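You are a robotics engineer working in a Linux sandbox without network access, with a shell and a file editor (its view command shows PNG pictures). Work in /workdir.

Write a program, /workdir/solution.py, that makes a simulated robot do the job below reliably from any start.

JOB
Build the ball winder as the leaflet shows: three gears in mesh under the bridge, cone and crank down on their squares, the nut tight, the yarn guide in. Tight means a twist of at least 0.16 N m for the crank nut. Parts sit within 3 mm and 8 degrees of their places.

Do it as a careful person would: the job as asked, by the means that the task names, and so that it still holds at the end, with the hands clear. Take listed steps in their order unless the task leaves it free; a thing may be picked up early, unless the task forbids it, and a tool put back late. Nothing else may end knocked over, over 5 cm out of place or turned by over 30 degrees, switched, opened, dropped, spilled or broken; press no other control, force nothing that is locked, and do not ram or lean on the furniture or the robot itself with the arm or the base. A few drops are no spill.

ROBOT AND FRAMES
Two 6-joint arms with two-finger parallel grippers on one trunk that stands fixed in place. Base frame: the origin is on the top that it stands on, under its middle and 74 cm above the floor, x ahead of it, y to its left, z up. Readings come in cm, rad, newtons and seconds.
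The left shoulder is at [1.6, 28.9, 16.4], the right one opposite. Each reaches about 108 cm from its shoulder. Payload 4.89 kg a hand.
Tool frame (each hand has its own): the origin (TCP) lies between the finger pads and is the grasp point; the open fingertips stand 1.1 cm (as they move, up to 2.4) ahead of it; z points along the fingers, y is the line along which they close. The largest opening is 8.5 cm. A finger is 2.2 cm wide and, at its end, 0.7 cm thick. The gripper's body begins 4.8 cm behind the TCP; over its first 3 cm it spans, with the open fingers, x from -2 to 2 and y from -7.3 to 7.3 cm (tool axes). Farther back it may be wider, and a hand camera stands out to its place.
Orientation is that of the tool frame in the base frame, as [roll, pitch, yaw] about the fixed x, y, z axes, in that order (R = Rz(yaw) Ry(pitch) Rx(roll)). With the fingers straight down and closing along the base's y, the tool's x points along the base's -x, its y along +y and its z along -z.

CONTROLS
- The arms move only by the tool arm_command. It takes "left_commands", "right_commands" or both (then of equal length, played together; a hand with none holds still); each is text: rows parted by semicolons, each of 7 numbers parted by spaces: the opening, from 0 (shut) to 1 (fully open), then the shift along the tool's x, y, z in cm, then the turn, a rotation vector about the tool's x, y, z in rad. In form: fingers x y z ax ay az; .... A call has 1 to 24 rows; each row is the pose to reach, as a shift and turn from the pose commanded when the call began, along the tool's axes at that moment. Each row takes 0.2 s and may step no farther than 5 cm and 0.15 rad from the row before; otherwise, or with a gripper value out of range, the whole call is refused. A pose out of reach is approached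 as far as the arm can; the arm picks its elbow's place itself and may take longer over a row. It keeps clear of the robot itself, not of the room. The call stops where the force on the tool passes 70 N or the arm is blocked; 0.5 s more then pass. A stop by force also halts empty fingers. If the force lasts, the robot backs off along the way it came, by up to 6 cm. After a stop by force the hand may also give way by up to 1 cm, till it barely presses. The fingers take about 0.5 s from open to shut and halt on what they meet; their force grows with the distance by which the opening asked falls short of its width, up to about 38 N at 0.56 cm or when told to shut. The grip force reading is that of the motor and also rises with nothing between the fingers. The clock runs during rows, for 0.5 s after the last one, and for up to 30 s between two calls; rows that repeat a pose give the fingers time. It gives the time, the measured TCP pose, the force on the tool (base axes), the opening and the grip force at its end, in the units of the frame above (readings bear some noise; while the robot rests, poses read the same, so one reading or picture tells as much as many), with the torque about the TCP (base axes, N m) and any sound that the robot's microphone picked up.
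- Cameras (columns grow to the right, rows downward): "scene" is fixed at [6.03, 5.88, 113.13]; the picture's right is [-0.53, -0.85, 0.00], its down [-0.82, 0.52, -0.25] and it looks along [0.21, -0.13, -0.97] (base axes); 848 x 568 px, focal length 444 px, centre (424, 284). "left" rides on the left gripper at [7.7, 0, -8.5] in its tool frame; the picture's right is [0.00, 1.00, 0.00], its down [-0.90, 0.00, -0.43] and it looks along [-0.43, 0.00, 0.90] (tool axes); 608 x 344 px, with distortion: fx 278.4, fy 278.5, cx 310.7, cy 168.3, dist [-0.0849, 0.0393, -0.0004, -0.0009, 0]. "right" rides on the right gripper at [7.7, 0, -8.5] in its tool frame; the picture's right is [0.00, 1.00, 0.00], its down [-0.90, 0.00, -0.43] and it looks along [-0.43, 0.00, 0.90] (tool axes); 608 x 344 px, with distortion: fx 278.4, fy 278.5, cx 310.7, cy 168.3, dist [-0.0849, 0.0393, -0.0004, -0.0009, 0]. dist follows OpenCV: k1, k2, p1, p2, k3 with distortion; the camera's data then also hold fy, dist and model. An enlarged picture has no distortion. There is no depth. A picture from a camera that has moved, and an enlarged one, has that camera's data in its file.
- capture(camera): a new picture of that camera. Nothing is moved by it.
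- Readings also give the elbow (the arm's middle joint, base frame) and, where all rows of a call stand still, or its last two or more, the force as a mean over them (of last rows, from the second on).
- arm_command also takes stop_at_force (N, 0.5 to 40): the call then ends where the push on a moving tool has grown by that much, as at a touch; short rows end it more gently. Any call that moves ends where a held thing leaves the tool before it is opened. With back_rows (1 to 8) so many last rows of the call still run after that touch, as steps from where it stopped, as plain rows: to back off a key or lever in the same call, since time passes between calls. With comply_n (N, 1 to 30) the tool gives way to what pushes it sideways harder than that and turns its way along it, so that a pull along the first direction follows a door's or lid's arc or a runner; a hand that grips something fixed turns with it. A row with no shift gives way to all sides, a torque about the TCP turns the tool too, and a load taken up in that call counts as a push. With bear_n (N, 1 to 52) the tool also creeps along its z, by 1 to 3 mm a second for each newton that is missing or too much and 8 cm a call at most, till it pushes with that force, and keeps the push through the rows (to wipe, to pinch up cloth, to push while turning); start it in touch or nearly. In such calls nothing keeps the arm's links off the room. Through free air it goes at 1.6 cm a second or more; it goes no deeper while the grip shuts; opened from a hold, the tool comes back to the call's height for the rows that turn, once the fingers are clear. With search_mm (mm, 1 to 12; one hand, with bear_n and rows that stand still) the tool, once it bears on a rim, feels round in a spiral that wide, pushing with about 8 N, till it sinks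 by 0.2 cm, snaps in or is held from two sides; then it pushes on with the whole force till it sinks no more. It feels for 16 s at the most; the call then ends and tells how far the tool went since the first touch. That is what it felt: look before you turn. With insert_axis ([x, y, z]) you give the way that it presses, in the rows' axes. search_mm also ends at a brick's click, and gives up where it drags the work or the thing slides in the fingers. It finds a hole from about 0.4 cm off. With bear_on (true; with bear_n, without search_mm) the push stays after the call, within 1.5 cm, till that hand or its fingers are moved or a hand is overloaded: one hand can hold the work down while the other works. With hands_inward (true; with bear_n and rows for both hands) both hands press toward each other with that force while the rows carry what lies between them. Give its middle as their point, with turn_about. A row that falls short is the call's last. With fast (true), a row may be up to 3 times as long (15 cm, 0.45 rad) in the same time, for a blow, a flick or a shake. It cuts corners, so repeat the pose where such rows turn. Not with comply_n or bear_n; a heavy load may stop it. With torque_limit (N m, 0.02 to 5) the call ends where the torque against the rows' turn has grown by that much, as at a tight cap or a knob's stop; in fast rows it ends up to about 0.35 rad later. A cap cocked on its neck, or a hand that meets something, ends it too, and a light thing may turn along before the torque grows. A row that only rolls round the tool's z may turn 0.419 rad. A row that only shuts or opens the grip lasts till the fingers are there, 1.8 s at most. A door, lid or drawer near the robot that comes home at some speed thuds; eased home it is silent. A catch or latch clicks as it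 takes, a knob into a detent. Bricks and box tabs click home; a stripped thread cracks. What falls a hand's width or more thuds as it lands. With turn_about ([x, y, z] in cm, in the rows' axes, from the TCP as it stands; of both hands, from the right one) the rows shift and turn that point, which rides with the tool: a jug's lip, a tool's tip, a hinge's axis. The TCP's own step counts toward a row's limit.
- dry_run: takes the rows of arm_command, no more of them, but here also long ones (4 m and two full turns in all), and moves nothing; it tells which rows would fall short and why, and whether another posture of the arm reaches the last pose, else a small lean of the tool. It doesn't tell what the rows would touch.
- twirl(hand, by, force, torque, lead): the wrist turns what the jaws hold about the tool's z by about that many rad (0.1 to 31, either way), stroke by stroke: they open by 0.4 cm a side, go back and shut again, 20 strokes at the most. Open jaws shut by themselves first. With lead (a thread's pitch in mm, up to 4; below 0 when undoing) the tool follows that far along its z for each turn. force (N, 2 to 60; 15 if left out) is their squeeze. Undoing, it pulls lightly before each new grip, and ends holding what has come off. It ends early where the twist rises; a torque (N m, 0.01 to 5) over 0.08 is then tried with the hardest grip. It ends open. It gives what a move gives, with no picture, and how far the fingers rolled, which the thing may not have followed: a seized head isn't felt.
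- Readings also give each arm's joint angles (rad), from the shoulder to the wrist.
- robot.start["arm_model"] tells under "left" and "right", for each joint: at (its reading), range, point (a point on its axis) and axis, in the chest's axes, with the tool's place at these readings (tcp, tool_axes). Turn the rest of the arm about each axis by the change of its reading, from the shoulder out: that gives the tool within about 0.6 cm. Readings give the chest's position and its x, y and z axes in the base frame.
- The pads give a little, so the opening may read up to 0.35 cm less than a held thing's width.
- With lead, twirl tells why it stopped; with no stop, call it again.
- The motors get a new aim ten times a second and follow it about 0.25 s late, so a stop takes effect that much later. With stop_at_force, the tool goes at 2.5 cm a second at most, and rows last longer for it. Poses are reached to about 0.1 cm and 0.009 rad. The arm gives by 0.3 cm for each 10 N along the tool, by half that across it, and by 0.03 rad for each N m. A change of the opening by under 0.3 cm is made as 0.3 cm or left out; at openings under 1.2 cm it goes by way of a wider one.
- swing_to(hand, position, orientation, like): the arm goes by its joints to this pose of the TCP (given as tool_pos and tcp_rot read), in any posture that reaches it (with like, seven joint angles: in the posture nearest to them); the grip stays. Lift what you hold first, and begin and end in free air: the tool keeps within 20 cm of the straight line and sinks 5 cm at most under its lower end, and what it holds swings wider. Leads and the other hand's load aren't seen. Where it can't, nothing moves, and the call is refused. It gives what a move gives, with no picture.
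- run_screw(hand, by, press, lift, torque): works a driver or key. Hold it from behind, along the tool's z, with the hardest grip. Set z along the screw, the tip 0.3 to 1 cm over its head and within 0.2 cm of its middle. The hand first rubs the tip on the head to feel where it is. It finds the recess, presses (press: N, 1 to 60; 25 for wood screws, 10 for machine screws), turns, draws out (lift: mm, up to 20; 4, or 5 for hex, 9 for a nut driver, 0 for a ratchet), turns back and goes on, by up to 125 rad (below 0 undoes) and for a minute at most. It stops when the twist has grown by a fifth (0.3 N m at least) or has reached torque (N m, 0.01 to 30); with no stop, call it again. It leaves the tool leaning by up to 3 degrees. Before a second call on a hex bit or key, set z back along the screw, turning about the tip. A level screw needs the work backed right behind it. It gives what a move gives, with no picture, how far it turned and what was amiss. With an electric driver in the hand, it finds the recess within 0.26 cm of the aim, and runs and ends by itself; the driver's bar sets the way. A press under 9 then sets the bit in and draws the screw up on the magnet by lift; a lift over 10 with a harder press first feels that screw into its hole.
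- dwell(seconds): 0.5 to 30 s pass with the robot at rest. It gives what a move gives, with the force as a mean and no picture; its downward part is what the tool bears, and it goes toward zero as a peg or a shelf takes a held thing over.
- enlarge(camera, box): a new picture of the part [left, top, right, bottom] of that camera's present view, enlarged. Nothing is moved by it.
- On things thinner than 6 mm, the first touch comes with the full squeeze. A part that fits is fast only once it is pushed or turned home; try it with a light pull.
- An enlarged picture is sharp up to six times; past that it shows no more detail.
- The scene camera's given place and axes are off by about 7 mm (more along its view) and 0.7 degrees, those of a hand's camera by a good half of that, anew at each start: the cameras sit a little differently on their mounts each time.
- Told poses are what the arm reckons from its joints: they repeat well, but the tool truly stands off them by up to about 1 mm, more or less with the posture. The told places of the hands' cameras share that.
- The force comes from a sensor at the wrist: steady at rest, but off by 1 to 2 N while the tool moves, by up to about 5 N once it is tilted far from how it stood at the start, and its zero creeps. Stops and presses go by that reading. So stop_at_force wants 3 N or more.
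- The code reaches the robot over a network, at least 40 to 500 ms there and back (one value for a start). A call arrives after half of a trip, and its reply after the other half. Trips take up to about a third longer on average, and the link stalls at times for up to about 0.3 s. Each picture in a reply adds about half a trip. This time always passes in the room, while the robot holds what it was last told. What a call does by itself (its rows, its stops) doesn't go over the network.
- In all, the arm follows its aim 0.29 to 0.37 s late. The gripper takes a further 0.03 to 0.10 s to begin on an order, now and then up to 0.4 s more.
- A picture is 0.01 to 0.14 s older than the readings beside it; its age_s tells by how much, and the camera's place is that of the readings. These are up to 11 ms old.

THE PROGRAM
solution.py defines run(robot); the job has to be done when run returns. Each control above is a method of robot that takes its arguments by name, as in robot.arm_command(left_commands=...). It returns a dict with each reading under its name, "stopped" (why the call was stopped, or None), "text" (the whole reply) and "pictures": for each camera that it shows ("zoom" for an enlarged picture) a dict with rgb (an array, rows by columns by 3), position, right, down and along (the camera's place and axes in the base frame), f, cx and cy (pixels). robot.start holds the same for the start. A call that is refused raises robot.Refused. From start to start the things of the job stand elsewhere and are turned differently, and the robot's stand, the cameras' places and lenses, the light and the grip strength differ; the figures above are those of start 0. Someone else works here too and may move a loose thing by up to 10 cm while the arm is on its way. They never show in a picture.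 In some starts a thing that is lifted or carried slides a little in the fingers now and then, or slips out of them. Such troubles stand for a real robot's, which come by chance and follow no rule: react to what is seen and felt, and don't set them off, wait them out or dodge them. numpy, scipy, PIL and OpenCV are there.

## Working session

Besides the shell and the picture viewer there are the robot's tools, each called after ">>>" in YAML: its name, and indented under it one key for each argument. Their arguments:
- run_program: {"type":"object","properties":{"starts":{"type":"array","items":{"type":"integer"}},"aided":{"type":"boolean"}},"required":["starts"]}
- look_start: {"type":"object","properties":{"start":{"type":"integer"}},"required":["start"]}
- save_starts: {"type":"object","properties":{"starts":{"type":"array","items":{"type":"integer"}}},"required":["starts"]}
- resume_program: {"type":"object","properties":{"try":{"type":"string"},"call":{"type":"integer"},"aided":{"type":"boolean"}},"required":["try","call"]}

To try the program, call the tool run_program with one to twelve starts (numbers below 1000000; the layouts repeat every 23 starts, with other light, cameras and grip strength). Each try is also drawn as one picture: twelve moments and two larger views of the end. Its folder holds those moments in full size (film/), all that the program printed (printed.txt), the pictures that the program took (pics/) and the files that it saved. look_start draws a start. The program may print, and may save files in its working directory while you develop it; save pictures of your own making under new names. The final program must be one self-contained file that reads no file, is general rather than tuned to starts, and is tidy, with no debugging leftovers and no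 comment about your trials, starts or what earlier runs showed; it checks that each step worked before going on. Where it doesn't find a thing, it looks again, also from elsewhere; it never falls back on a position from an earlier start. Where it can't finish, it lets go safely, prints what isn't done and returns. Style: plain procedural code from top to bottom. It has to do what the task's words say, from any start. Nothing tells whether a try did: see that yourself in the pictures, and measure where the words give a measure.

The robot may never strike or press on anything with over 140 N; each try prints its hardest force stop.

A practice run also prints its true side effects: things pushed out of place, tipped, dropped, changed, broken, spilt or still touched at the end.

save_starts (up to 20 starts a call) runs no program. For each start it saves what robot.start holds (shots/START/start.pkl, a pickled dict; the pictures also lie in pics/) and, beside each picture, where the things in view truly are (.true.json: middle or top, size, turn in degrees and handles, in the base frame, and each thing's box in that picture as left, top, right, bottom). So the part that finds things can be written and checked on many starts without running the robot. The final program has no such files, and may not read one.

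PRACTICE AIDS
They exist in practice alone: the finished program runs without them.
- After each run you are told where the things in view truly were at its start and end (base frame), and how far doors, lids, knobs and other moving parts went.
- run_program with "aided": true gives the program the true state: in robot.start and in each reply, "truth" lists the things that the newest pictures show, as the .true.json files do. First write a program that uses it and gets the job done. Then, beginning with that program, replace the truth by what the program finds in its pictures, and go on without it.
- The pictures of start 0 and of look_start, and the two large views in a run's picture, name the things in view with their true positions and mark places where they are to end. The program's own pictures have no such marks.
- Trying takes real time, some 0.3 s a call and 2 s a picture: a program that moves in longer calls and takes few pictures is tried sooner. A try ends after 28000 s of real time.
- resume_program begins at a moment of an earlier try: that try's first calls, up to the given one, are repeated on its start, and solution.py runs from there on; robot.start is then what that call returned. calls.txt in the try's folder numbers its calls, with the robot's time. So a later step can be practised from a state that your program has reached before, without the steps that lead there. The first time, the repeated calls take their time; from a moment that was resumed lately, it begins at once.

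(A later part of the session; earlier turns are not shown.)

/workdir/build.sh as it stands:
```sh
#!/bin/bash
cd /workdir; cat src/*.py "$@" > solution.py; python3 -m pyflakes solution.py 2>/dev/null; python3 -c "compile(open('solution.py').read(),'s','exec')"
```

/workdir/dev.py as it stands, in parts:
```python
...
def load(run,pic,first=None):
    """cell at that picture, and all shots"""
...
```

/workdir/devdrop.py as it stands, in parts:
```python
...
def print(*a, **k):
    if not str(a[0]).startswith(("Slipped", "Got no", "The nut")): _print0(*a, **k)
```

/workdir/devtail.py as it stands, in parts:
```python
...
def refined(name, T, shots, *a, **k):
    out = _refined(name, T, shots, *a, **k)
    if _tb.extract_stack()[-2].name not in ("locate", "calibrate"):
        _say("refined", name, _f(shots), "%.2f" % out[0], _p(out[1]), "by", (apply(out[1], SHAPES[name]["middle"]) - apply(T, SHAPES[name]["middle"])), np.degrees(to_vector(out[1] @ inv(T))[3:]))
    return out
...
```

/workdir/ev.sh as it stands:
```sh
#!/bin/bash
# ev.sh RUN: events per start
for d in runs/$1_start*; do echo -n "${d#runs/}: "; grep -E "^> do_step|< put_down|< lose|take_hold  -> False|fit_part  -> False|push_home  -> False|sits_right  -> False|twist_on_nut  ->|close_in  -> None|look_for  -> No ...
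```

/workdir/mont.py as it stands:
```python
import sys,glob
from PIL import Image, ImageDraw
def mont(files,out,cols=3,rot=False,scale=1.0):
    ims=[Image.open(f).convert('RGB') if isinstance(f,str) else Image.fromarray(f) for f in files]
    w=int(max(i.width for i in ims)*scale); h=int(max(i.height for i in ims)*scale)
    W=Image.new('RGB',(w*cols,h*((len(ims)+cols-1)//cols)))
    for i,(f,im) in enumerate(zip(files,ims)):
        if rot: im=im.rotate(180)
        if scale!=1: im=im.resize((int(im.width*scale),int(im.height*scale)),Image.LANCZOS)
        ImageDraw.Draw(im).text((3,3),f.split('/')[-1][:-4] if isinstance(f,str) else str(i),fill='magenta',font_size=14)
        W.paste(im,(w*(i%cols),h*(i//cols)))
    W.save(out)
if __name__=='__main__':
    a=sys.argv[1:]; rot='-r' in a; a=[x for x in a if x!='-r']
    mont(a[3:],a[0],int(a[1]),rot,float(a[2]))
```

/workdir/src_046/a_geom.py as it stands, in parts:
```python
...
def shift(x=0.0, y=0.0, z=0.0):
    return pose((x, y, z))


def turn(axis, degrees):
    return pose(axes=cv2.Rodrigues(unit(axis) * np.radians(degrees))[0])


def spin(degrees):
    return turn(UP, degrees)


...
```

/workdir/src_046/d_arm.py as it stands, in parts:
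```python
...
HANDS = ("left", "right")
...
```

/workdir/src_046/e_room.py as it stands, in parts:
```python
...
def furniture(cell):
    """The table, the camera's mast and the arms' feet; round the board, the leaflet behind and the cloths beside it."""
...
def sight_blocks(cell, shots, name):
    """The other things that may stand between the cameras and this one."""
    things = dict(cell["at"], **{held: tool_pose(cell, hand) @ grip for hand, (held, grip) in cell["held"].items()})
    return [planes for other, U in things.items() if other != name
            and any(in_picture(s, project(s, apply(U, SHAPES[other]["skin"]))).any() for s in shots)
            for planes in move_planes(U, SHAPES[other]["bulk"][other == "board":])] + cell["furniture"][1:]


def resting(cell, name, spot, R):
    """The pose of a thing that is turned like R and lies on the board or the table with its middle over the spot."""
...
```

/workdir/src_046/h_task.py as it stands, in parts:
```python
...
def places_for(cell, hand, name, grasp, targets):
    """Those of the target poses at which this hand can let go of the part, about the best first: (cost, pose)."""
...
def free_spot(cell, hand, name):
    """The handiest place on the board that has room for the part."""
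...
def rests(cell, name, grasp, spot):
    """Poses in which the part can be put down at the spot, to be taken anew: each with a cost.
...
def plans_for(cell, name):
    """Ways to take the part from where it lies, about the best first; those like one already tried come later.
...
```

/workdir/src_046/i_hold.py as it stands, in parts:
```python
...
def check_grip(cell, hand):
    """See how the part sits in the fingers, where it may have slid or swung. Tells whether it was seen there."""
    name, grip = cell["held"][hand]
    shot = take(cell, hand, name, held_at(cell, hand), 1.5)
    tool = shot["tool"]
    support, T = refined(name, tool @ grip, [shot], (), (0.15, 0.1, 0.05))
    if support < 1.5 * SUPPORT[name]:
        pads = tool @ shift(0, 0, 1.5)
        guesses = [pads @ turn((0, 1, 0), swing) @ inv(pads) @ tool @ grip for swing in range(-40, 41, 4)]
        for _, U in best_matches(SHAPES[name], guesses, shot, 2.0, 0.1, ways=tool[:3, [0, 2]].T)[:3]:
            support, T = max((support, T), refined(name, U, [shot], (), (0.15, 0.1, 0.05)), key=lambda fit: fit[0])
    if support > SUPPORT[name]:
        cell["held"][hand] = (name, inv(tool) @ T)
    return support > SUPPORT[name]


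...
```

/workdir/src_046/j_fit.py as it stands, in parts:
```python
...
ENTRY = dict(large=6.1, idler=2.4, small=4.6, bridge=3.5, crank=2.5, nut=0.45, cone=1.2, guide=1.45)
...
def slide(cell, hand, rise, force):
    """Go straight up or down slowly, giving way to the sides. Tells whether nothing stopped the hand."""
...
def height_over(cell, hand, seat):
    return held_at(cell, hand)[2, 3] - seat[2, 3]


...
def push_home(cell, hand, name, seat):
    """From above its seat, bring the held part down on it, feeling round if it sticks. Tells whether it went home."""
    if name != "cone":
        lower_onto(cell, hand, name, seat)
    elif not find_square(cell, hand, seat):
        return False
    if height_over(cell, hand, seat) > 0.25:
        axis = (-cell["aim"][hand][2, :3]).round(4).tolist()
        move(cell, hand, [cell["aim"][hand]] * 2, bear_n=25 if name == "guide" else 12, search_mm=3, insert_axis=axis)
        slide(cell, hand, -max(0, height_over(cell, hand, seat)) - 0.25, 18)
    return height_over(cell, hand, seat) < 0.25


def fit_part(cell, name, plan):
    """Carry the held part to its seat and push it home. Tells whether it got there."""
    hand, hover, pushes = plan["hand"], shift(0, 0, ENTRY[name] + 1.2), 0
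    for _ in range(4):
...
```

```bash
cd /workdir && cat ed.py | head -20 && python3 - <<'E'
import glob
def sub(old,new):
    hits=[f for f in glob.glob('src/*.py') if old in open(f).read()]
    assert len(hits)==1,(hits,old); s=open(hits[0]).read(); assert s.count(old)==1
    open(hits[0],'w').write(s.replace(old,new))
sub('''    tool = shot["tool"]
    support, T = refined(name, tool @ grip, [shot], (), (0.15, 0.1, 0.05))
''','''    tool, others, slack = shot["tool"], sight_blocks(cell, [shot], name), (0.15, 0.1, 0.05)
    support, T = refined(name, tool @ grip, [shot], others, slack)
''')
sub('''            support, T = max((support, T), refined(name, U, [shot], (), (0.15, 0.1, 0.05)), key=lambda fit: fit[0])
''','''            support, T = max((support, T), refined(name, U, [shot], others, slack), key=lambda fit: fit[0])
''')
sub('''        slide(cell, hand, -max(0, height_over(cell, hand, seat)) - 0.25, 18)
    return height_over(cell, hand, seat) < 0.25
''','''        slide(cell, hand, -max(0, height_over(cell, hand, seat)) - 0.25, 18)
    home = height_over(cell, hand, seat) < 0.25
    # The guide may have slid in the fingers instead of going in, and would topple if let go of like that.
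    if name == "guide" and check_grip(cell, hand):
        return home and height_over(cell, hand, seat) < ENTRY[name] / 2
    return home
''')
E
cat > devmiss.py <<'E'


# ---- development only: forced miss of the guide's socket
STEPS = ("guide",)
_MISS = dict(n=0)
_push_home0 = push_home
def push_home(cell, hand, name, seat):
    _MISS["n"] += 1
    rng = np.random.default_rng(int(cell["robot"].start["pictures"]["left"]["rgb"].sum()))
    off = [(0.75, 0), (-0.75, 0), (0, 0.65), (0, -0.65), (0.5, 0), (-0.5, 0)][rng.integers(6)] if _MISS["n"] == 1 else (0, 0)
    home = _push_home0(cell, hand, name, shift(*off) @ seat)
    tr = [t for t in cell["robot"].capture(camera=hand).get("truth") or [] if t["name"] == "yarn guide"]
    print("push", off, "home", home, "est %.2f" % height_over(cell, hand, seat), "true", [(round(t["centre"][2] - 7.7, 1), t["tilt"]) for t in tr])
    return home
E
./build.sh devmiss.py devtail.py && echo built
```

```text
def sub(f,a,b):
    f='/workdir/src/'+f if '/' not in f and f!='devtail.py' else f
    s=open(f).read(); assert s.count(a)==1,(f,s.count(a),a); open(f,'w').write(s.replace(a,b))
def fn(f,name,new):
    import re
    f='/workdir/src/'+f; s=open(f).read()
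    m=re.search(r'^def %s\(.*?(?=^\S|\Z)'%name,s,re.S|re.M); assert m,name
    m=re.search(r'^def %s\([^\n]*\n(?:[ ][^\n]*\n|\n)*'%name,s,re.M)
    open(f,'w').write(s[:m.start()]+(new.strip('\n')+'\n\n\n' if new else '')+s[m.end():])
built
```

>>> run_program:
  starts: [1031,119,31,135,1020,116,121,1027]
  aided: true

```text
start 1031: the program ran to its end; ended at 134 s after 93 calls; force stops 0; side effects: none; picture: runs/049_start1031/film.png
truly, at the start (base frame, cm): large gear middle [20.7, 37.9, 3.3], turned -131.0 degrees; idler gear middle [31.6, 31.6, 2.1], turned 17.0 degrees; small gear middle [41.5, 13.1, 3.3], turned -95.0 degrees; gear bridge middle [34.2, 2.0, 2.2], turned -90.0 degrees; winding cone middle [35.0, -17.6, 4.9], turned -97.0 degrees; winder crank middle [20.0, -19.8, 3.4], turned 2.0 degrees; yarn guide middle [28.7, -29.0, 6.5], turned -90.0 degrees; crank nut middle [23.6, -28.3, 1.9], turned 56.0 degrees; ball winder leaflet middle [58.5, 2.0, 13.3], turned -90.0 degrees; winder project board middle [30.7, 2.0, 1.4], turned -90.0 degrees
truly, at the end (base frame, cm): large gear middle [20.7, 37.9, 3.3], turned -131.0 degrees; idler gear middle [31.6, 31.6, 2.1], turned 17.0 degrees; small gear middle [41.5, 13.1, 3.3], turned -94.0 degrees; gear bridge middle [34.2, 2.1, 2.2], turned -90.0 degrees; winding cone middle [35.0, -17.6, 4.9], turned -97.0 degrees; winder crank middle [20.0, -19.8, 3.4], turned 2.0 degrees; yarn guide middle [22.7, -9.2, 7.7], turned 1.0 degrees; crank nut middle [23.6, -28.3, 1.9], turned 56.0 degrees
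push (0.5, 0) home False est 1.47 true [(1.4, 3)]
push (0, 0) home True est 0.03 true [(0.0, 1)]
The winder is built.
cpu 22 s, pictures 20

start 119: the program ran to its end; ended at 122 s after 91 calls; force stops 0; side effects: none; picture: runs/049_start119/film.png
truly, at the start (base frame, cm): large gear middle [20.9, 28.1, 3.3], turned -79.0 degrees; idler gear middle [32.8, 31.6, 2.1], turned -150.0 degrees; small gear middle [37.2, 21.2, 3.3], turned -61.0 degrees; gear bridge middle [34.2, 2.0, 2.2], turned -90.0 degrees; winding cone middle [36.8, -17.3, 4.9], turned -114.0 degrees; winder crank middle [11.3, -26.8, 2.7], turned 34.0 degrees; yarn guide middle [28.7, -29.0, 6.5], turned -90.0 degrees; crank nut middle [20.5, -35.9, 1.9], turned -138.0 degrees; ball winder leaflet middle [58.5, 2.0, 13.3], turned -90.0 degrees
truly, at the end (base frame, cm): large gear middle [20.9, 28.1, 3.3], turned -79.0 degrees; idler gear middle [32.8, 31.6, 2.1], turned -150.0 degrees; small gear middle [37.2, 21.2, 3.3], turned -61.0 degrees; gear bridge middle [34.2, 2.1, 2.2], turned -90.0 degrees; winding cone middle [36.8, -17.3, 4.9], turned -115.0 degrees; winder crank middle [11.3, -26.8, 2.7], turned 34.0 degrees; yarn guide middle [22.7, -9.2, 7.7], turned 0.0 degrees; crank nut middle [20.5, -35.9, 1.9], turned -138.0 degrees
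push (-0.75, 0) home True est -0.08 true [(0.0, 3)]
The winder is built.
cpu 24 s, pictures 20

start 31: the program ran to its end; ended at 133 s after 93 calls; force stops 0; side effects: none; picture: runs/049_start31/film.png
truly, at the start (base frame, cm): large gear middle [29.8, 29.0, 3.3], turned -148.0 degrees; idler gear middle [43.8, 25.5, 2.1], turned 45.0 degrees; small gear middle [48.8, 2.2, 3.3], turned 123.0 degrees; gear bridge middle [39.2, -3.0, 2.2], turned -90.0 degrees; winding cone middle [42.2, -23.0, 4.9], turned 177.0 degrees; winder crank middle [30.1, -42.6, 3.1], turned -55.0 degrees; yarn guide middle [33.7, -34.0, 6.5], turned -90.0 degrees; ball winder leaflet middle [63.5, -3.0, 13.3], turned -90.0 degrees; winder project board middle [35.7, -3.0, 1.4], turned -90.0 degrees
truly, at the end (base frame, cm): large gear middle [29.8, 29.0, 3.3], turned -148.0 degrees; idler gear middle [43.8, 25.5, 2.1], turned 45.0 degrees; small gear middle [48.8, 2.2, 3.3], turned 123.0 degrees; gear bridge middle [39.2, -3.0, 2.2], turned -90.0 degrees; winding cone middle [42.2, -23.0, 4.9], turned 177.0 degrees; winder crank middle [30.1, -42.6, 3.1], turned -55.0 degrees; yarn guide middle [27.7, -14.2, 7.7], turned 1.0 degrees
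push (0.5, 0) home False est 1.33 true [(1.4, 2)]
push (0, 0) home True est -0.16 true [(0.0, 1)]
The winder is built.
cpu 22 s, pictures 20

start 135: the program ran to its end; ended at 667 s after 406 calls; force stops 0; side effects: none; picture: runs/049_start135/film.png
truly, at the start (base frame, cm): large gear middle [22.5, 39.7, 3.3], turned -90.0 degrees; idler gear middle [38.4, 31.6, 2.1], turned -65.0 degrees; small gear middle [42.1, 12.0, 3.3], turned 170.0 degrees; gear bridge middle [34.2, 2.0, 2.2], turned -90.0 degrees; winding cone middle [29.8, -16.9, 4.9], turned 99.0 degrees; winder crank middle [12.9, 0.5, 2.7], turned 103.0 degrees; yarn guide middle [28.7, -29.0, 6.5], turned -90.0 degrees; crank nut middle [16.5, -34.1, 1.9], turned 158.0 degrees; ball winder leaflet middle [58.5, 2.0, 13.3], turned -90.0 degrees; winder project board middle [30.7, 2.0, 1.4], turned -90.0 degrees; winder base middle [22.7, 2.0, 4.7], turned -90.0 degrees
truly, at the end (base frame, cm): large gear middle [22.5, 39.7, 3.3], turned -90.0 degrees; idler gear middle [38.4, 31.6, 2.1], turned -65.0 degrees; small gear middle [42.1, 12.0, 3.3], turned 170.0 degrees; gear bridge middle [34.2, 2.1, 2.2], turned -90.0 degrees; winding cone middle [29.8, -16.9, 4.9], turned 99.0 degrees; winder crank middle [12.9, 0.5, 2.7], turned 103.0 degrees; yarn guide middle [37.7, -25.2, 1.7], turned 90.0 degrees; crank nut middle [16.5, -34.1, 1.9], turned 158.0 degrees
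push (0, -0.65) home False est 1.40 true [(1.4, 1)]
push (0, 0) home False est 0.37 true [(1.4, 2)]
Not done: guide
cpu 163 s, pictures 73

start 1020: the program ran to its end; ended at 129 s after 93 calls; force stops 0; side effects: none; picture: runs/049_start1020/film.png
truly, at the start (base frame, cm): large gear middle [29.8, 29.0, 3.3], turned -148.0 degrees; idler gear middle [43.8, 25.5, 2.1], turned 45.0 degrees; small gear middle [48.8, 2.2, 3.3], turned 123.0 degrees; gear bridge middle [39.2, -2.9, 2.2], turned -90.0 degrees; winding cone middle [42.2, -23.0, 4.9], turned 177.0 degrees; winder crank middle [30.1, -42.6, 3.1], turned -55.0 degrees; yarn guide middle [33.7, -34.0, 6.5], turned -90.0 degrees; ball winder leaflet middle [63.5, -3.0, 13.3], turned -90.0 degrees; winder project board middle [35.7, -3.0, 1.4], turned -90.0 degrees; winder base middle [27.7, -3.0, 4.7], turned -90.0 degrees
truly, at the end (base frame, cm): large gear middle [29.8, 29.0, 3.3], turned -148.0 degrees; idler gear middle [43.8, 25.5, 2.1], turned 45.0 degrees; small gear middle [48.8, 2.2, 3.3], turned 123.0 degrees; gear bridge middle [39.2, -2.9, 2.2], turned -90.0 degrees; winding cone middle [42.2, -23.0, 4.9], turned 177.0 degrees; winder crank middle [30.1, -42.6, 3.1], turned -55.0 degrees; yarn guide middle [27.7, -14.2, 7.7], turned 1.0 degrees
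push (0, 0.65) home False est 1.39 true [(1.4, 2)]
push (0, 0) home True est -0.05 true [(0.0, 1)]
The winder is built.
cpu 22 s, pictures 20

start 116: the program ran to its end; ended at 140 s after 82 calls; force stops 0; side effects: none; picture: runs/049_start116/film.png
truly, at the start (base frame, cm): large gear middle [23.3, 23.1, 3.3], turned -158.0 degrees; idler gear middle [34.2, 34.5, 2.1], turned -52.0 degrees; small gear middle [40.3, 3.4, 3.3], turned -161.0 degrees; gear bridge middle [34.2, -3.0, 2.2], turned -90.0 degrees; winding cone middle [33.6, -21.2, 4.9], turned -78.0 degrees; winder crank middle [11.8, -7.8, 2.2], turned 62.0 degrees; yarn guide middle [28.7, -34.0, 6.5], turned -90.0 degrees; crank nut middle [23.7, -32.0, 1.9], turned 77.0 degrees; ball winder leaflet middle [58.5, -3.0, 13.3], turned -90.0 degrees; winder project board middle [30.7, -3.0, 1.4], turned -90.0 degrees; winder base middle [22.7, -3.0, 4.7], turned -90.0 degrees
truly, at the end (base frame, cm): large gear middle [23.3, 23.1, 3.3], turned -158.0 degrees; idler gear middle [34.2, 34.5, 2.1], turned -52.0 degrees; small gear middle [40.3, 3.4, 3.3], turned -161.0 degrees; gear bridge middle [34.2, -2.9, 2.2], turned -90.0 degrees; winding cone middle [33.6, -21.2, 4.9], turned -78.0 degrees; winder crank middle [11.8, -7.8, 2.2], turned 62.0 degrees; yarn guide middle [22.7, -14.2, 7.7], turned 0.0 degrees; crank nut middle [23.7, -32.0, 1.9], turned 77.0 degrees
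push (0.5, 0) home True est -0.03 true [(0.0, 2)]
The winder is built.
cpu 22 s, pictures 17

start 121: the program ran to its end; ended at 138 s after 93 calls; force stops 0; side effects: none; picture: runs/049_start121/film.png
truly, at the start (base frame, cm): large gear middle [17.5, 24.8, 3.3], turned -15.0 degrees; idler gear middle [31.8, 26.4, 2.1], turned 46.0 degrees; small gear middle [40.1, 19.5, 3.3], turned -78.0 degrees; gear bridge middle [34.2, 2.0, 2.2], turned -90.0 degrees; winding cone middle [34.2, -19.9, 4.9], turned 60.0 degrees; winder crank middle [11.7, -17.2, 2.7], turned 145.0 degrees; yarn guide middle [28.7, -29.0, 6.5], turned -90.0 degrees; crank nut middle [18.6, -40.2, 1.3], turned -50.0 degrees; ball winder leaflet middle [58.5, 2.0, 13.3], turned -90.0 degrees; winder project board middle [30.7, 2.0, 1.4], turned -90.0 degrees
truly, at the end (base frame, cm): large gear middle [17.5, 24.8, 3.3], turned -15.0 degrees; idler gear middle [31.8, 26.4, 2.1], turned 46.0 degrees; small gear middle [40.1, 19.5, 3.3], turned -78.0 degrees; gear bridge middle [34.2, 2.1, 2.2], turned -90.0 degrees; winding cone middle [34.2, -19.9, 4.9], turned 60.0 degrees; winder crank middle [11.7, -17.2, 2.7], turned 145.0 degrees; yarn guide middle [22.7, -9.2, 7.7], turned 0.0 degrees; crank nut middle [18.6, -40.2, 1.3], turned -50.0 degrees
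push (-0.75, 0) home False est 1.39 true [(1.3, 6)]
push (0, 0) home True est 0.02 true [(0.0, 1)]
The winder is built.
cpu 23 s, pictures 20

start 1027: the program ran to its end; ended at 173 s after 93 calls; force stops 0; side effects: none; picture: runs/049_start1027/film.png
truly, at the start (base frame, cm): large gear middle [20.6, 35.2, 3.3], turned -163.0 degrees; idler gear middle [36.5, 34.4, 2.1], turned -137.0 degrees; small gear middle [30.6, 18.9, 3.3], turned -162.0 degrees; gear bridge middle [34.2, 2.0, 2.2], turned -90.0 degrees; winding cone middle [35.5, -18.8, 4.9], turned -135.0 degrees; winder crank middle [18.7, -25.4, 3.6], turned -131.0 degrees; yarn guide middle [28.7, -29.0, 6.5], turned -90.0 degrees; crank nut middle [19.8, -34.9, 1.9], turned 35.0 degrees; ball winder leaflet middle [58.5, 2.0, 13.3], turned -90.0 degrees; winder project board middle [30.7, 2.0, 1.4], turned -90.0 degrees; winder base middle [22.7, 2.0, 4.7], turned -90.0 degrees
truly, at the end (base frame, cm): large gear middle [20.6, 35.2, 3.3], turned -163.0 degrees; idler gear middle [36.5, 34.4, 2.1], turned -137.0 degrees; small gear middle [30.6, 18.9, 3.3], turned -162.0 degrees; gear bridge middle [34.2, 2.0, 2.2], turned -90.0 degrees; winding cone middle [35.5, -18.8, 4.9], turned -135.0 degrees; winder crank middle [18.7, -25.4, 3.6], turned -131.0 degrees; yarn guide middle [22.7, -9.2, 7.7], turned 0.0 degrees; crank nut middle [19.8, -34.9, 1.9], turned 35.0 degrees
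push (0.75, 0) home False est 1.42 true [(1.4, 0)]
push (0, 0) home True est 0.02 true [(0.0, 1)]
The winder is built.
cpu 21 s, pictures 20
```

```bash
cd /workdir && sed -n '/> fit_part/,$p' runs/049_start135/notes.txt | cut -c1-230 | head -110; ./ev.sh 049
```

```text
  > fit_part  guide plan[right direct=True cost=1.6 w=3.0/5.2 G=(0.00 -0.00 8.65 h180.0 t0.0)] #62 t=85
    = follow_base  [pic12] -> True (22.82 1.97 -0.00 h-0.4 t0.0) sup 0.72 
    refined guide [pic13] 0.64 (22.76 -9.31 5.32 h179.7 t0.7) by [-0.01 -0.08  0.06] [-0.06 -0.76  0.06]
    > push_home  right guide (22.74 -9.26 2.54 h179.6 t0.0) #67 t=91
      #69 t=95 arm_command {'comply_n': 2, 'stop_at_force': 18} [22.83, -9.79, 12.54] F [0.6, -0.2, 1.3] M [-0.03, 0.04, 0.01] w 1.2 | row 10 (right hand): the force on the tool changed by as much as was asked; []
      #70 t=113 arm_command {'bear_n': 25, 'search_mm': 3, 'insert_axis': [-0.011, -0.0004, 0.9999]} [22.89, -10.07, 12.25] F [2.3, 2.1, 7.1] M [0.09, -0.05, -0.01] w 1.2 |  ['the right tool went since the first touch: [0.01, -0.3
      #71 t=115 arm_command {'comply_n': 2, 'stop_at_force': 18} [22.82, -10.09, 11.36] F [0.5, 1.7, 20.1] M [0.06, 0.0, 0.01] w 1.2 |  []
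      refined guide [pic14] 0.34 (22.89 -10.07 2.90 h-179.9 t1.4) by [ 0.   -0.04  0.13] [ 0.34 -0.5   0.46]
      refined guide [pic14] 0.53 (22.73 -10.11 4.22 h178.1 t3.1) by [ 0.32 -0.04 -0.37] [ 0.25  1.52 -1.45]
      refined guide [pic14] 0.54 (22.38 -10.09 3.94 h179.1 t2.1) by [ 0.55 -0.04 -0.64] [ 0.32  2.31 -0.56]
      refined guide [pic14] 0.41 (19.80 -10.03 4.18 h179.3 t43.8) by [-0.08 -0.04  0.12] [ 0.28  4.27 -0.69]
    < push_home  -> False  
    #75 t=119 arm_command {'comply_n': 2, 'stop_at_force': 25} [22.63, -10.23, 11.86] F [0.4, 0.2, -0.5] M [-0.05, 0.04, 0.0] w 1.2 |  []
    ROUTE tight 0.47 base ends 0.47 1.22 0.0s
    = follow_base  [pic15] -> True (22.83 1.95 -0.01 h-0.4 t0.0) sup 0.74 
    refined guide [pic16] 0.59 (22.56 -9.24 5.15 h179.8 t1.1) by [-0.05  0.01 -0.06] [-0.07  1.24  0.15]
    > push_home  right guide (22.75 -9.28 2.53 h179.6 t0.0) #80 t=121
      #82 t=126 arm_command {'comply_n': 2, 'stop_at_force': 18} [22.99, -9.1, 11.34] F [0.6, 0.1, 2.1] M [0.05, -0.04, 0.0] w 1.2 | row 10 (right hand): the force on the tool changed by as much as was asked; []
      #83 t=143 arm_command {'bear_n': 25, 'search_mm': 3, 'insert_axis': [0.049, 0.0016, 0.9988]} [23.2, -8.96, 11.11] F [-3.0, 0.3, 6.4] M [0.01, 0.24, 0.0] w 1.2 |  ['the right tool went since the first touch: [0.22, 0.15, -0.2
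      #84 t=145 arm_command {'comply_n': 2, 'stop_at_force': 18} [23.51, -8.93, 10.29] F [-0.4, -1.4, 20.3] M [-0.14, 0.09, 0.03] w 1.2 |  []
      refined guide [pic17] 0.25 (23.53 -8.98 2.83 h-177.5 t1.3) by [0.1  0.   0.03] [ 0.19 -1.17  2.78]
      refined guide [pic17] 0.44 (23.03 -9.04 2.90 h-180.0 t13.6) by [-0.56 -0.01  0.63] [-0.27 -6.39  0.37]
      refined guide [pic17] 0.28 (21.45 -9.01 3.20 h-179.8 t32.4) by [-0.22  0.    0.21] [ 0.19 -3.59  0.47]
      refined guide [pic17] 0.31 (21.19 -9.02 3.08 h-179.8 t32.9) by [-0.33 -0.    0.32] [ 0.13 -7.11  0.43]
    < push_home  -> False  
    #88 t=151 arm_command {'comply_n': 2, 'stop_at_force': 25} [23.47, -8.79, 11.82] F [0.3, 0.0, -0.2] M [-0.04, 0.03, 0.0] w 1.2 |  []
  < fit_part  -> False  
  > put_down  guide plan[right direct=True cost=1.6 w=3.0/5.2 G=(0.00 -0.00 8.65 h180.0 t0.0)] #88 t=151
    refined guide [pic18] 0.41 (22.93 -8.86 4.84 h-179.4 t9.4) by [-0.43  0.    0.48] [ 0.45 -3.98  0.5 ]
    refined guide [pic18] 0.61 (23.50 -8.88 5.27 h-179.9 t1.1) by [-0.34 -0.    0.33] [ 0.19 -0.34  0.11]
    refined guide [pic18] 0.48 (23.50 -8.87 4.92 h-179.6 t6.6) by [-0.66 -0.    0.62] [ 0.3  -2.72  0.35]
    refined guide [pic18] 0.60 (23.52 -8.88 5.21 h-179.5 t1.7) by [-0.53 -0.01  0.62] [ 0.25 -3.69  0.45]
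    #93 t=162 arm_command {'stop_at_force': 5} [37.58, -24.29, 5.31] F [-0.2, 1.0, 0.8] M [-0.02, -0.01, 0.02] w 1.2 | row 13 (right hand): the force on the tool changed by as much as was asked; []
  < put_down  -> None  
  > look_for  guide #95 t=164
    > confirm  guide (37.67 -29.15 0.90 h-90.1 t49.1) #95 t=164
      ROUTE tight 0.90 cone ends 0.90 3.00 0.0s
      = locate  guide [pic19] (37.67 -29.15 0.90 h-90.1 t49.1) -> [0.34 (37.67 -29.33 1.41 h107.0 t75.0)]  (3s)
      = locate  guide [pic19 pic20] (37.67 -29.33 1.41 h107.0 t75.0) -> [0.44 (37.47 -29.38 1.63 h88.1 t87.8)]  (4s)
    < confirm  -> [pic19 pic20]  (8s)
  < look_for  -> [pic19 pic20]  (8s)
  > close_in  guide [pic19 pic20] False #103 t=175
    refined guide [pic21] 0.63 (37.53 -29.27 1.28 h88.4 t87.5) by [ 0.07  0.12 -0.33] [ 0.33  0.43 -0.07]
    refined guide [pic19 pic20 pic21] 0.47 (37.53 -29.37 1.49 h88.0 t88.0) by [ 0.   -0.11  0.17] [-0.45 -0.48  0.01]
  < close_in  -> plan[right direct=False cost=15.1 w=3.0/5.2 G=(-1.80 -0.03 5.57 h1.0 t92.2)]  
  = is_seated  guide -> False off [ 14.91 -20.07  -0.88 -67.49  66.94  68.66] 
  > take_hold  guide plan[right direct=False cost=15.1 w=3.0/5.2 G=(-1.80 -0.03 5.57 h1.0 t92.2)] #107 t=186
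    #109 t=190 arm_command {'stop_at_force': 8} [37.67, -23.96, 3.67] F [0.2, 0.3, 0.6] M [-0.06, 0.04, 0.01] w 3.0 |  []
  < take_hold  -> True  
  > lift  guide plan[right direct=False cost=15.1 w=3.0/5.2 G=(-1.80 -0.03 5.57 h1.0 t92.2)] #110 t=192
  < lift  -> True  
  > put_down  guide plan[right direct=False cost=15.1 w=3.0/5.2 G=(-1.80 -0.03 5.57 h1.0 t92.2)] #111 t=193
    refined guide [pic22] 0.54 (37.57 -29.28 4.56 h89.9 t88.5) by [ 0.07  0.16 -0.17] [-0.7   1.73  0.17]
    #116 t=199 arm_command {'stop_at_force': 5} [37.67, -24.98, 3.62] F [-0.1, -0.3, 1.8] M [0.06, -0.04, 0.02] w 1.2 | row 12 (right hand): the force on the tool changed by as much as was asked; []
  < put_down  -> None  
  > look_for  guide #118 t=202
    > confirm  guide (37.72 -30.33 1.52 h90.5 t88.8) #118 t=202
      = locate  guide [pic23] (37.72 -30.33 1.52 h90.5 t88.8) -> [0.54 (37.62 -30.40 1.50 h87.4 t86.2)]  (3s)
      = locate  guide [pic23 pic24] (37.62 -30.40 1.50 h87.4 t86.2) -> [0.50 (37.57 -30.45 1.76 h87.8 t88.6)]  (4s)
    < confirm  -> [pic23 pic24]  (8s)
  < look_for  -> [pic23 pic24]  (8s)
  > close_in  guide [pic23 pic24] False #126 t=211
    refined guide [pic25] 0.54 (37.56 -30.55 1.35 h88.9 t87.5) by [-0.02 -0.1  -0.31] [1.1  0.96 0.11]
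    refined guide [pic23 pic24 pic25] 0.43 (37.60 -30.50 1.61 h88.2 t87.6) by [0.03 0.05 0.25] [-0.11 -0.77  0.11]
  < close_in  -> plan[right direct=False cost=15.3 w=3.0/5.2 G=(-1.75 -0.04 5.54 h-178.8 t91.4)]  
  = is_seated  guide -> False off [ 14.95 -21.06  -0.95 -66.79  67.24  69.52] 
  > take_hold  guide plan[right direct=False cost=15.3 w=3.0/5.2 G=(-1.75 -0.04 5.54 h-178.8 t91.4)] #130 t=223
    #132 t=228 arm_command {'stop_at_force': 8} [37.7, -24.96, 3.58] F [0.1, 0.0, 0.5] M [-0.03, -0.01, 0.03] w 3.0 |  []
  < take_hold  -> True  
  > lift  guide plan[right direct=False cost=15.3 w=3.0/5.2 G=(-1.75 -0.04 5.54 h-178.8 t91.4)] #133 t=229
  < lift  -> True  
  > put_down  guide plan[right direct=False cost=15.3 w=3.0/5.2 G=(-1.75 -0.04 5.54 h-178.8 t91.4)] #134 t=231
    refined guide [pic26] 0.49 (37.47 -30.49 4.55 h88.3 t87.4) by [-0.03 -0.09 -0.06] [-0.17 -0.01 -0.62]
    refined guide [pic26] 0.46 (37.46 -30.59 4.48 h88.0 t88.0) by [-0.02  0.1   0.12] [-0.81 -0.26 -0.62]
    refined guide [pic26] 0.47 (37.47 -30.49 4.57 h88.3 t88.3) by [-0.02  0.12  0.27] [ 2.98 -0.1  -0.67]
    refined guide [pic26] 0.42 (37.58 -30.51 5.63 h90.4 t96.6) by [0.01 0.02 0.02] [ 2.62 -1.    0.13]
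    #139 t=236 arm_command {'stop_at_force': 5} [37.73, -24.79, 3.59] F [0.0, 0.0, 0.2] M [0.01, -0.01, 0.01] w 1.2 | row 12 (right hand): the force on the tool changed by as much as was asked; []
  < put_down  -> None  
  > look_for  guide #141 t=239
    > confirm  guide (37.66 -30.39 1.69 h88.3 t89.1) #141 t=239
      = locate  guide [pic27] (37.66 -30.39 1.69 h88.3 t89.1) -> [0.67 (37.74 -30.35 1.42 h89.4 t83.8)]  (3s)
      = locate  guide [pic27 pic28] (37.74 -30.35 1.42 h89.4 t83.8) -> [0.39 (37.74 -30.37 1.57 h89.2 t87.5)]  (4s)
    < confirm  -> [pic27 pic28]  (7s)
  < look_for  -> [pic27 pic28]  (7s)
  > close_in  guide [pic27 pic28] False #149 t=249
    refined guide [pic29] 0.67 (37.80 -30.16 1.05 h88.4 t86.3) by [ 0.07  0.21 -0.42] [ 1.11 -0.57 -0.26]
    refined guide [pic27 pic28 pic29] 0.42 (37.78 -30.37 1.47 h88.9 t87.5) by [-0.03 -0.21  0.32] [-1.18  0.36  0.2 ]
  < close_in  -> plan[right direct=False cost=17.3 w=3.0/5.2 G=(-1.83 -0.02 5.58 h0.5 t92.5)]  
  = is_seated  guide -> False off [ 15.18 -20.97  -1.03 -66.65  65.51  69.7 ] 
  > take_hold  guide plan[right direct=False cost=17.3 w=3.0/5.2 G=(-1.83 -0.02 5.58 h0.5 t92.5)] #153 t=260
    #155 t=265 arm_command {'stop_at_force': 8} [37.79, -24.93, 3.63] F [0.1, 0.4, 0.5] M [-0.06, 0.02, 0.01] w 3.0 |  []
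  < take_hold  -> True  
  > lift  guide plan[right direct=False cost=17.3 w=3.0/5.2 G=(-1.83 -0.02 5.58 h0.5 t92.5)] #156 t=266
  < lift  -> True  
  > put_down  guide plan[right direct=False cost=17.3 w=3.0/5.2 G=(-1.83 -0.02 5.58 h0.5 t92.5)] #157 t=267
    refined guide [pic30] 0.61 (37.81 -30.21 4.43 h86.9 t86.6) by [ 0.08  0.17 -0.11] [-0.14 -1.13 -0.7 ]
    #162 t=273 arm_command {'stop_at_force': 5} [37.63, -25.0, 3.61] F [0.3, -0.4, 1.1] M [0.07, -0.01, 0.0] w 1.2 | row 12 (right hand): the force on the tool changed by as much as was asked; []
  < put_down  -> None  
  > look_for  guide #164 t=276
    > confirm  guide (37.63 -30.30 1.39 h86.9 t87.1) #164 t=276
      = locate  guide [pic31] (37.63 -30.30 1.39 h86.9 t87.1) -> [0.57 (37.58 -30.45 1.51 h88.7 t86.9)]  (3s)
      = locate  guide [pic31 pic32] (37.58 -30.45 1.51 h88.7 t86.9) -> [0.48 (37.55 -30.47 1.73 h88.2 t88.4)]  (4s)
    < confirm  -> [pic31 pic32]  (8s)
  < look_for  -> [pic31 pic32]  (8s)
  > close_in  guide [pic31 pic32] False #172 t=285
    refined guide [pic33] 0.65 (37.63 -30.46 1.27 h90.9 t92.1) by [ 0.07  0.01 -0.8 ] [-3.72 -1.14  0.17]
    refined guide [pic31 pic32 pic33] 0.41 (37.62 -30.46 1.53 h90.5 t90.5) by [-0.01  0.    0.41] [ 1.65  0.27 -0.07]
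    refined guide [pic34] 0.68 (37.57 -30.51 1.07 h87.8 t85.5) by [-0.06 -0.16 -0.67] [6.57 0.49 0.03]
    refined guide [pic32 pic33 pic34] 0.47 (37.58 -30.48 1.56 h88.2 t87.9) by [0.03 0.04 0.27] [-2.4   0.67 -0.1 ]
    refined guide [pic35] 0.46 (37.55 -30.61 1.31 h88.6 t86.8) by [-0.01 -0.06 -0.29] [-1.29  0.93 -0.05]
049_start1020: [gu] srch PUSH! 
049_start1027: [gu] srch PUSH! 
049_start1031: [gu] srch PUSH! 
049_start116: [gu] srch 
049_start119: [gu] srch SIT! 
049_start121: [gu] srch PUSH! 
049_start135: [gu] srch PUSH! srch PUSH! FIT! pd pd pd pd pd pd pd pd pd pd pd pd pd pd 
049_start31: [gu] srch PUSH! 
```

```bash
cd /workdir && cat > t135.py <<'E'
from dev import *
cell,shots,L,PP=load('runs/049_start135',22)
cell['at']=dict(PP[21]['at']); cell['held']={}
def show(tag):
    print(tag,[(p['hand'],p['direct'],round(p['cost'],1)) for p in islice(plans_for(cell,'guide'),3)], free_spot(cell,'right','guide'))
print({k:v[:3,3].round(1).tolist() for k,v in cell['at'].items()})
show('as in test')
b=cell['at']['base']
for n,(y,z) in dict(large=(6.22,2.4),idler=(-.16,2.4),small=(-4.44,2.4),bridge=(1.85,5.0),cone=(-4.44,6.0),nut=(6.22,7.25)).items(): cell['at'][n]=b@shift(0,y,z)
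cell['at']['crank']=b@shift(0,6.22,6)@spin(180)
show('others fitted')
# the spot that the real flow would choose, for every board place
for dx,dy in ((0,0),(5,0),(0,-5),(5,-5)):
    c=dict(cell,at={k:shift(dx,dy)@v for k,v in cell['at'].items()}); c['furniture']=furniture(c)
    for hand in HANDS:
        spot=free_spot(c,hand,'guide'); res=[]
        for yaw in (-12,0,12):
            for roll in (0,90):
                c['at']['guide']=resting(c,'guide',spot,spin(yaw)@turn((1,0,0),-90)@spin(roll))
                p=next(plans_for(c,'guide'),None); res.append(p and (p['hand'][0],p['direct'],round(p['cost'],1)))
        print((dx,dy),hand,spot.round(1),res)
E
python3 t135.py; sed -n '/> fit_part/,$p' runs/049_start119/notes.txt | cut -c1-200 | head -40
```

```text
{'base': [22.8, 2.0, -0.0], 'board': [30.7, 1.9, 0.0], 'bridge': [34.2, 1.9, 1.7], 'large': [22.5, 39.7, 0.9], 'idler': [38.4, 31.6, 0.9], 'small': [42.5, 12.1, 0.9], 'cone': [29.9, -17.1, 0.9], 'nut': [16.4, -34.2, 0.9], 'crank': [13.8, -1.6, 0.9], 'guide': [37.5, -29.4, 1.6]}
as in test [('right', False, np.float64(15.1)), ('right', False, np.float64(15.5)), ('right', False, np.float64(16.9))] [ 37.7   -25.148   0.   ]
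others fitted [('right', True, np.float64(13.0)), ('right', True, np.float64(14.6)), ('right', True, np.float64(15.0))] [ 37.705 -19.148   0.   ]
(0, 0) left [37.7 19.9  0. ] [('l', True, np.float64(13.7)), ('l', True, np.float64(14.2)), ('l', True, np.float64(13.7)), ('l', True, np.float64(14.2)), ('l', False, np.float64(14.4)), ('l', True, np.float64(16.2))]
(0, 0) right [ 37.7 -19.1   0. ] [('r', False, np.float64(14.4)), ('r', True, np.float64(15.0)), ('r', True, np.float64(13.3)), ('r', True, np.float64(13.1)), ('r', True, np.float64(13.4)), ('r', True, np.float64(13.2))]
(5, 0) left [38.7 19.9  0. ] [('l', True, np.float64(13.9)), ('l', True, np.float64(14.6)), ('l', True, np.float64(13.5)), ('l', True, np.float64(14.2)), ('l', True, np.float64(15.7)), ('l', True, np.float64(16.0))]
(5, 0) right [ 38.7 -19.1   0. ] [('r', True, np.float64(12.7)), ('r', True, np.float64(12.8)), ('r', True, np.float64(12.8)), ('r', True, np.float64(12.9)), ('r', True, np.float64(13.7)), ('r', True, np.float64(14.0))]
(0, -5) left [37.7 17.9 -0. ] [('l', False, np.float64(14.6)), ('l', True, np.float64(15.5)), ('l', False, np.float64(14.5)), ('l', True, np.float64(15.5)), ('l', False, np.float64(14.4)), ('l', True, np.float64(16.2))]
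(0, -5) right [ 37.7 -18.1   0. ] [('r', False, np.float64(14.3)), ('r', True, np.float64(14.8)), ('r', True, np.float64(14.6)), ('r', True, np.float64(13.6)), ('r', True, np.float64(14.7)), ('r', True, np.float64(13.7))]
(5, -5) left [38.7 17.9  0. ] [('l', False, np.float64(14.6)), ('l', True, np.float64(15.5)), ('l', False, np.float64(14.5)), ('l', True, np.float64(15.4)), ('l', False, np.float64(14.4)), ('l', True, np.float64(15.9))]
(5, -5) right [ 38.7 -21.1   0. ] [('r', True, np.float64(13.4)), ('r', True, np.float64(13.3)), ('r', True, np.float64(13.3)), ('r', True, np.float64(13.6)), ('r', False, np.float64(14.7)), ('r', True, np.float64(15.3))]
  > fit_part  guide plan[right direct=True cost=1.7 w=3.0/5.2 G=(0.00 -0.00 8.65 h180.0 t0.0)] #62 t=86
    = follow_base  [pic12] -> True (22.69 2.06 -0.00 h0.1 t0.0) sup 0.67 
    refined guide [pic13] 0.46 (22.65 -9.32 5.04 h-179.6 t2.7) by [ 0.09  0.05 -0.17] [0.01 2.57 0.53]
    refined guide [pic13] 0.51 (22.55 -9.32 5.33 h-180.0 t2.3) by [-0.41  0.05  0.61] [-0.04 -1.86  0.12]
    refined guide [pic13] 0.36 (20.94 -9.23 4.61 h178.5 t17.8) by [-0.3   0.05  0.43] [ 0.46 -2.3  -1.45]
    refined guide [pic13] 0.34 (20.59 -9.26 5.14 h-178.6 t23.8) by [-0.3   0.06  0.56] [ 1.2  -4.37  1.17]
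    > push_home  right guide (22.72 -9.17 2.54 h-179.9 t0.0) #67 t=91
      #69 t=96 arm_command {'comply_n': 2, 'stop_at_force': 18} [21.91, -9.17, 12.34] F [0.1, 1.3, 2.1] M [-0.16, 0.01, -0.03] w 1.21 | row 11 (right hand): the force on the tool changed by as much as
      #70 t=103 arm_command {'bear_n': 25, 'search_mm': 3, 'insert_axis': [0.042, 0.0004, 0.9991]} [22.25, -8.96, 10.95] F [0.1, 0.6, 1.5] M [-0.07, 0.01, -0.01] w 1.21 | row 2 (right hand): it sank a
      #71 t=104 arm_command {'comply_n': 2, 'stop_at_force': 18} [22.25, -8.95, 10.95] F [-0.7, 0.0, 6.5] M [-0.13, 0.05, 0.0] w 1.21 |  []
      refined guide [pic14] 0.58 (22.45 -9.15 2.46 h-179.8 t1.7) by [ 0.02 -0.04  0.04] [ 0.01 -0.67  0.22]
    < push_home  -> True  
  < fit_part  -> True  
  > sits_right  right guide #76 t=108
    = follow_base  [pic15] -> True (22.70 2.06 -0.01 h0.1 t0.0) sup 0.66 
    refined guide [pic16] 0.26 (22.86 -9.17 2.37 h178.3 t3.3) by [ 0.2  -0.11 -0.09] [ 1.09 -2.36 -1.85]
  < sits_right  -> False  
  > look_for  guide #80 t=111
    > confirm  guide (22.86 -9.17 2.37 h178.3 t3.3) #80 t=111
      = locate  guide [pic17] (22.86 -9.17 2.37 h178.3 t3.3) -> [0.63 (22.65 -9.16 2.56 h179.9 t0.6)]  
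    < confirm  -> [pic17]  
  < look_for  -> [pic17]  
  > close_in  guide [pic17] False #84 t=114
    refined guide [pic18] 0.59 (22.71 -9.13 2.56 h179.6 t0.5) by [0.06 0.03 0.  ] [ 0.01  0.09 -0.33]
    refined guide [pic17 pic18] 0.46 (22.62 -9.13 2.39 h179.9 t0.5) by [ 0.   -0.01 -0.17] [0.07 0.95 0.3 ]
  < close_in  -> plan[right direct=True cost=1.0 w=3.0/5.2 G=(0.00 -0.00 8.65 h180.0 t0.0)]  
  = follow_base  [pic19] -> True (22.70 2.07 -0.01 h0.1 t0.0) sup 0.68 
  = is_seated  guide -> True off [ 0.02 -0.03  0.04 -0.04  0.51 -0.53] 
< do_step  -> True  (5s)
```

```bash
cd /workdir && cat > t135.py <<'E'
from dev import *
from multiprocessing import Pool
cell,shots,L,PP=load('runs/049_start135',22)
cell['at']=dict(PP[21]['at']); cell['held']={}
b=cell['at']['base']
for n,(y,z) in dict(large=(6.22,2.4),idler=(-.16,2.4),small=(-4.44,2.4),bridge=(1.85,5.0),cone=(-4.44,6.0),nut=(6.22,7.25)).items(): cell['at'][n]=b@shift(0,y,z)
cell['at']['crank']=b@shift(0,6.22,6)@spin(180)
def sim(a):
    dx,dy,hand,yaw,roll=a
    c=dict(cell,at={k:shift(dx,dy)@v for k,v in cell['at'].items()},tried=[]); c['furniture']=furniture(c)
    c['at']['guide']=resting(c,'guide',free_spot(c,hand,'guide'),spin(yaw)@turn((1,0,0),-90)@spin(roll))
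    for k in range(8):
        p=next(plans_for(c,'guide'),None)
        if p is None: return 'N'
        if p['direct']: return k
        c['tried'].append(c['at']['guide']@p['pose'])
        T=next(places_for(c,p['hand'],'guide',p,rests(c,'guide',p,free_spot(c,p['hand'],'guide'))))[1]
        c['at']['guide']=shift(0,0,-0.25)@T
    return 'LOOP'
A=[(dx,dy,h,y,r) for dx,dy in ((0,0),(5,0),(0,-5),(5,-5)) for h in HANDS for y in (-20,-10,0,10,20) for r in (0,90)]
with Pool(4) as P: R=P.map(sim,A)
for i in range(0,len(A),10): print(A[i][:3],R[i:i+10])
E
nproc; time OMP_NUM_THREADS=1 python3 t135.py
```

```text
2
(0, 0, 'left') [0, 0, 0, 0, 0, 0, 0, 0, 1, 1]
(0, 0, 'right') [1, 0, 0, 0, 0, 0, 0, 0, 0, 0]
(5, 0, 'left') [0, 0, 0, 0, 0, 0, 0, 0, 1, 1]
(5, 0, 'right') [0, 0, 0, 0, 0, 0, 0, 0, 1, 0]
(0, -5, 'left') ['LOOP', 0, 'LOOP', 0, 'LOOP', 0, 'LOOP', 0, 'LOOP', 1]
(0, -5, 'right') [1, 0, 1, 0, 0, 0, 0, 0, 0, 0]
(5, -5, 'left') ['LOOP', 0, 'LOOP', 0, 'LOOP', 0, 'LOOP', 0, 'LOOP', 1]
(5, -5, 'right') [0, 0, 0, 0, 0, 0, 1, 0, 1, 1]
real	2m49.610s
user	5m31.874s
sys	0m0.311s
```

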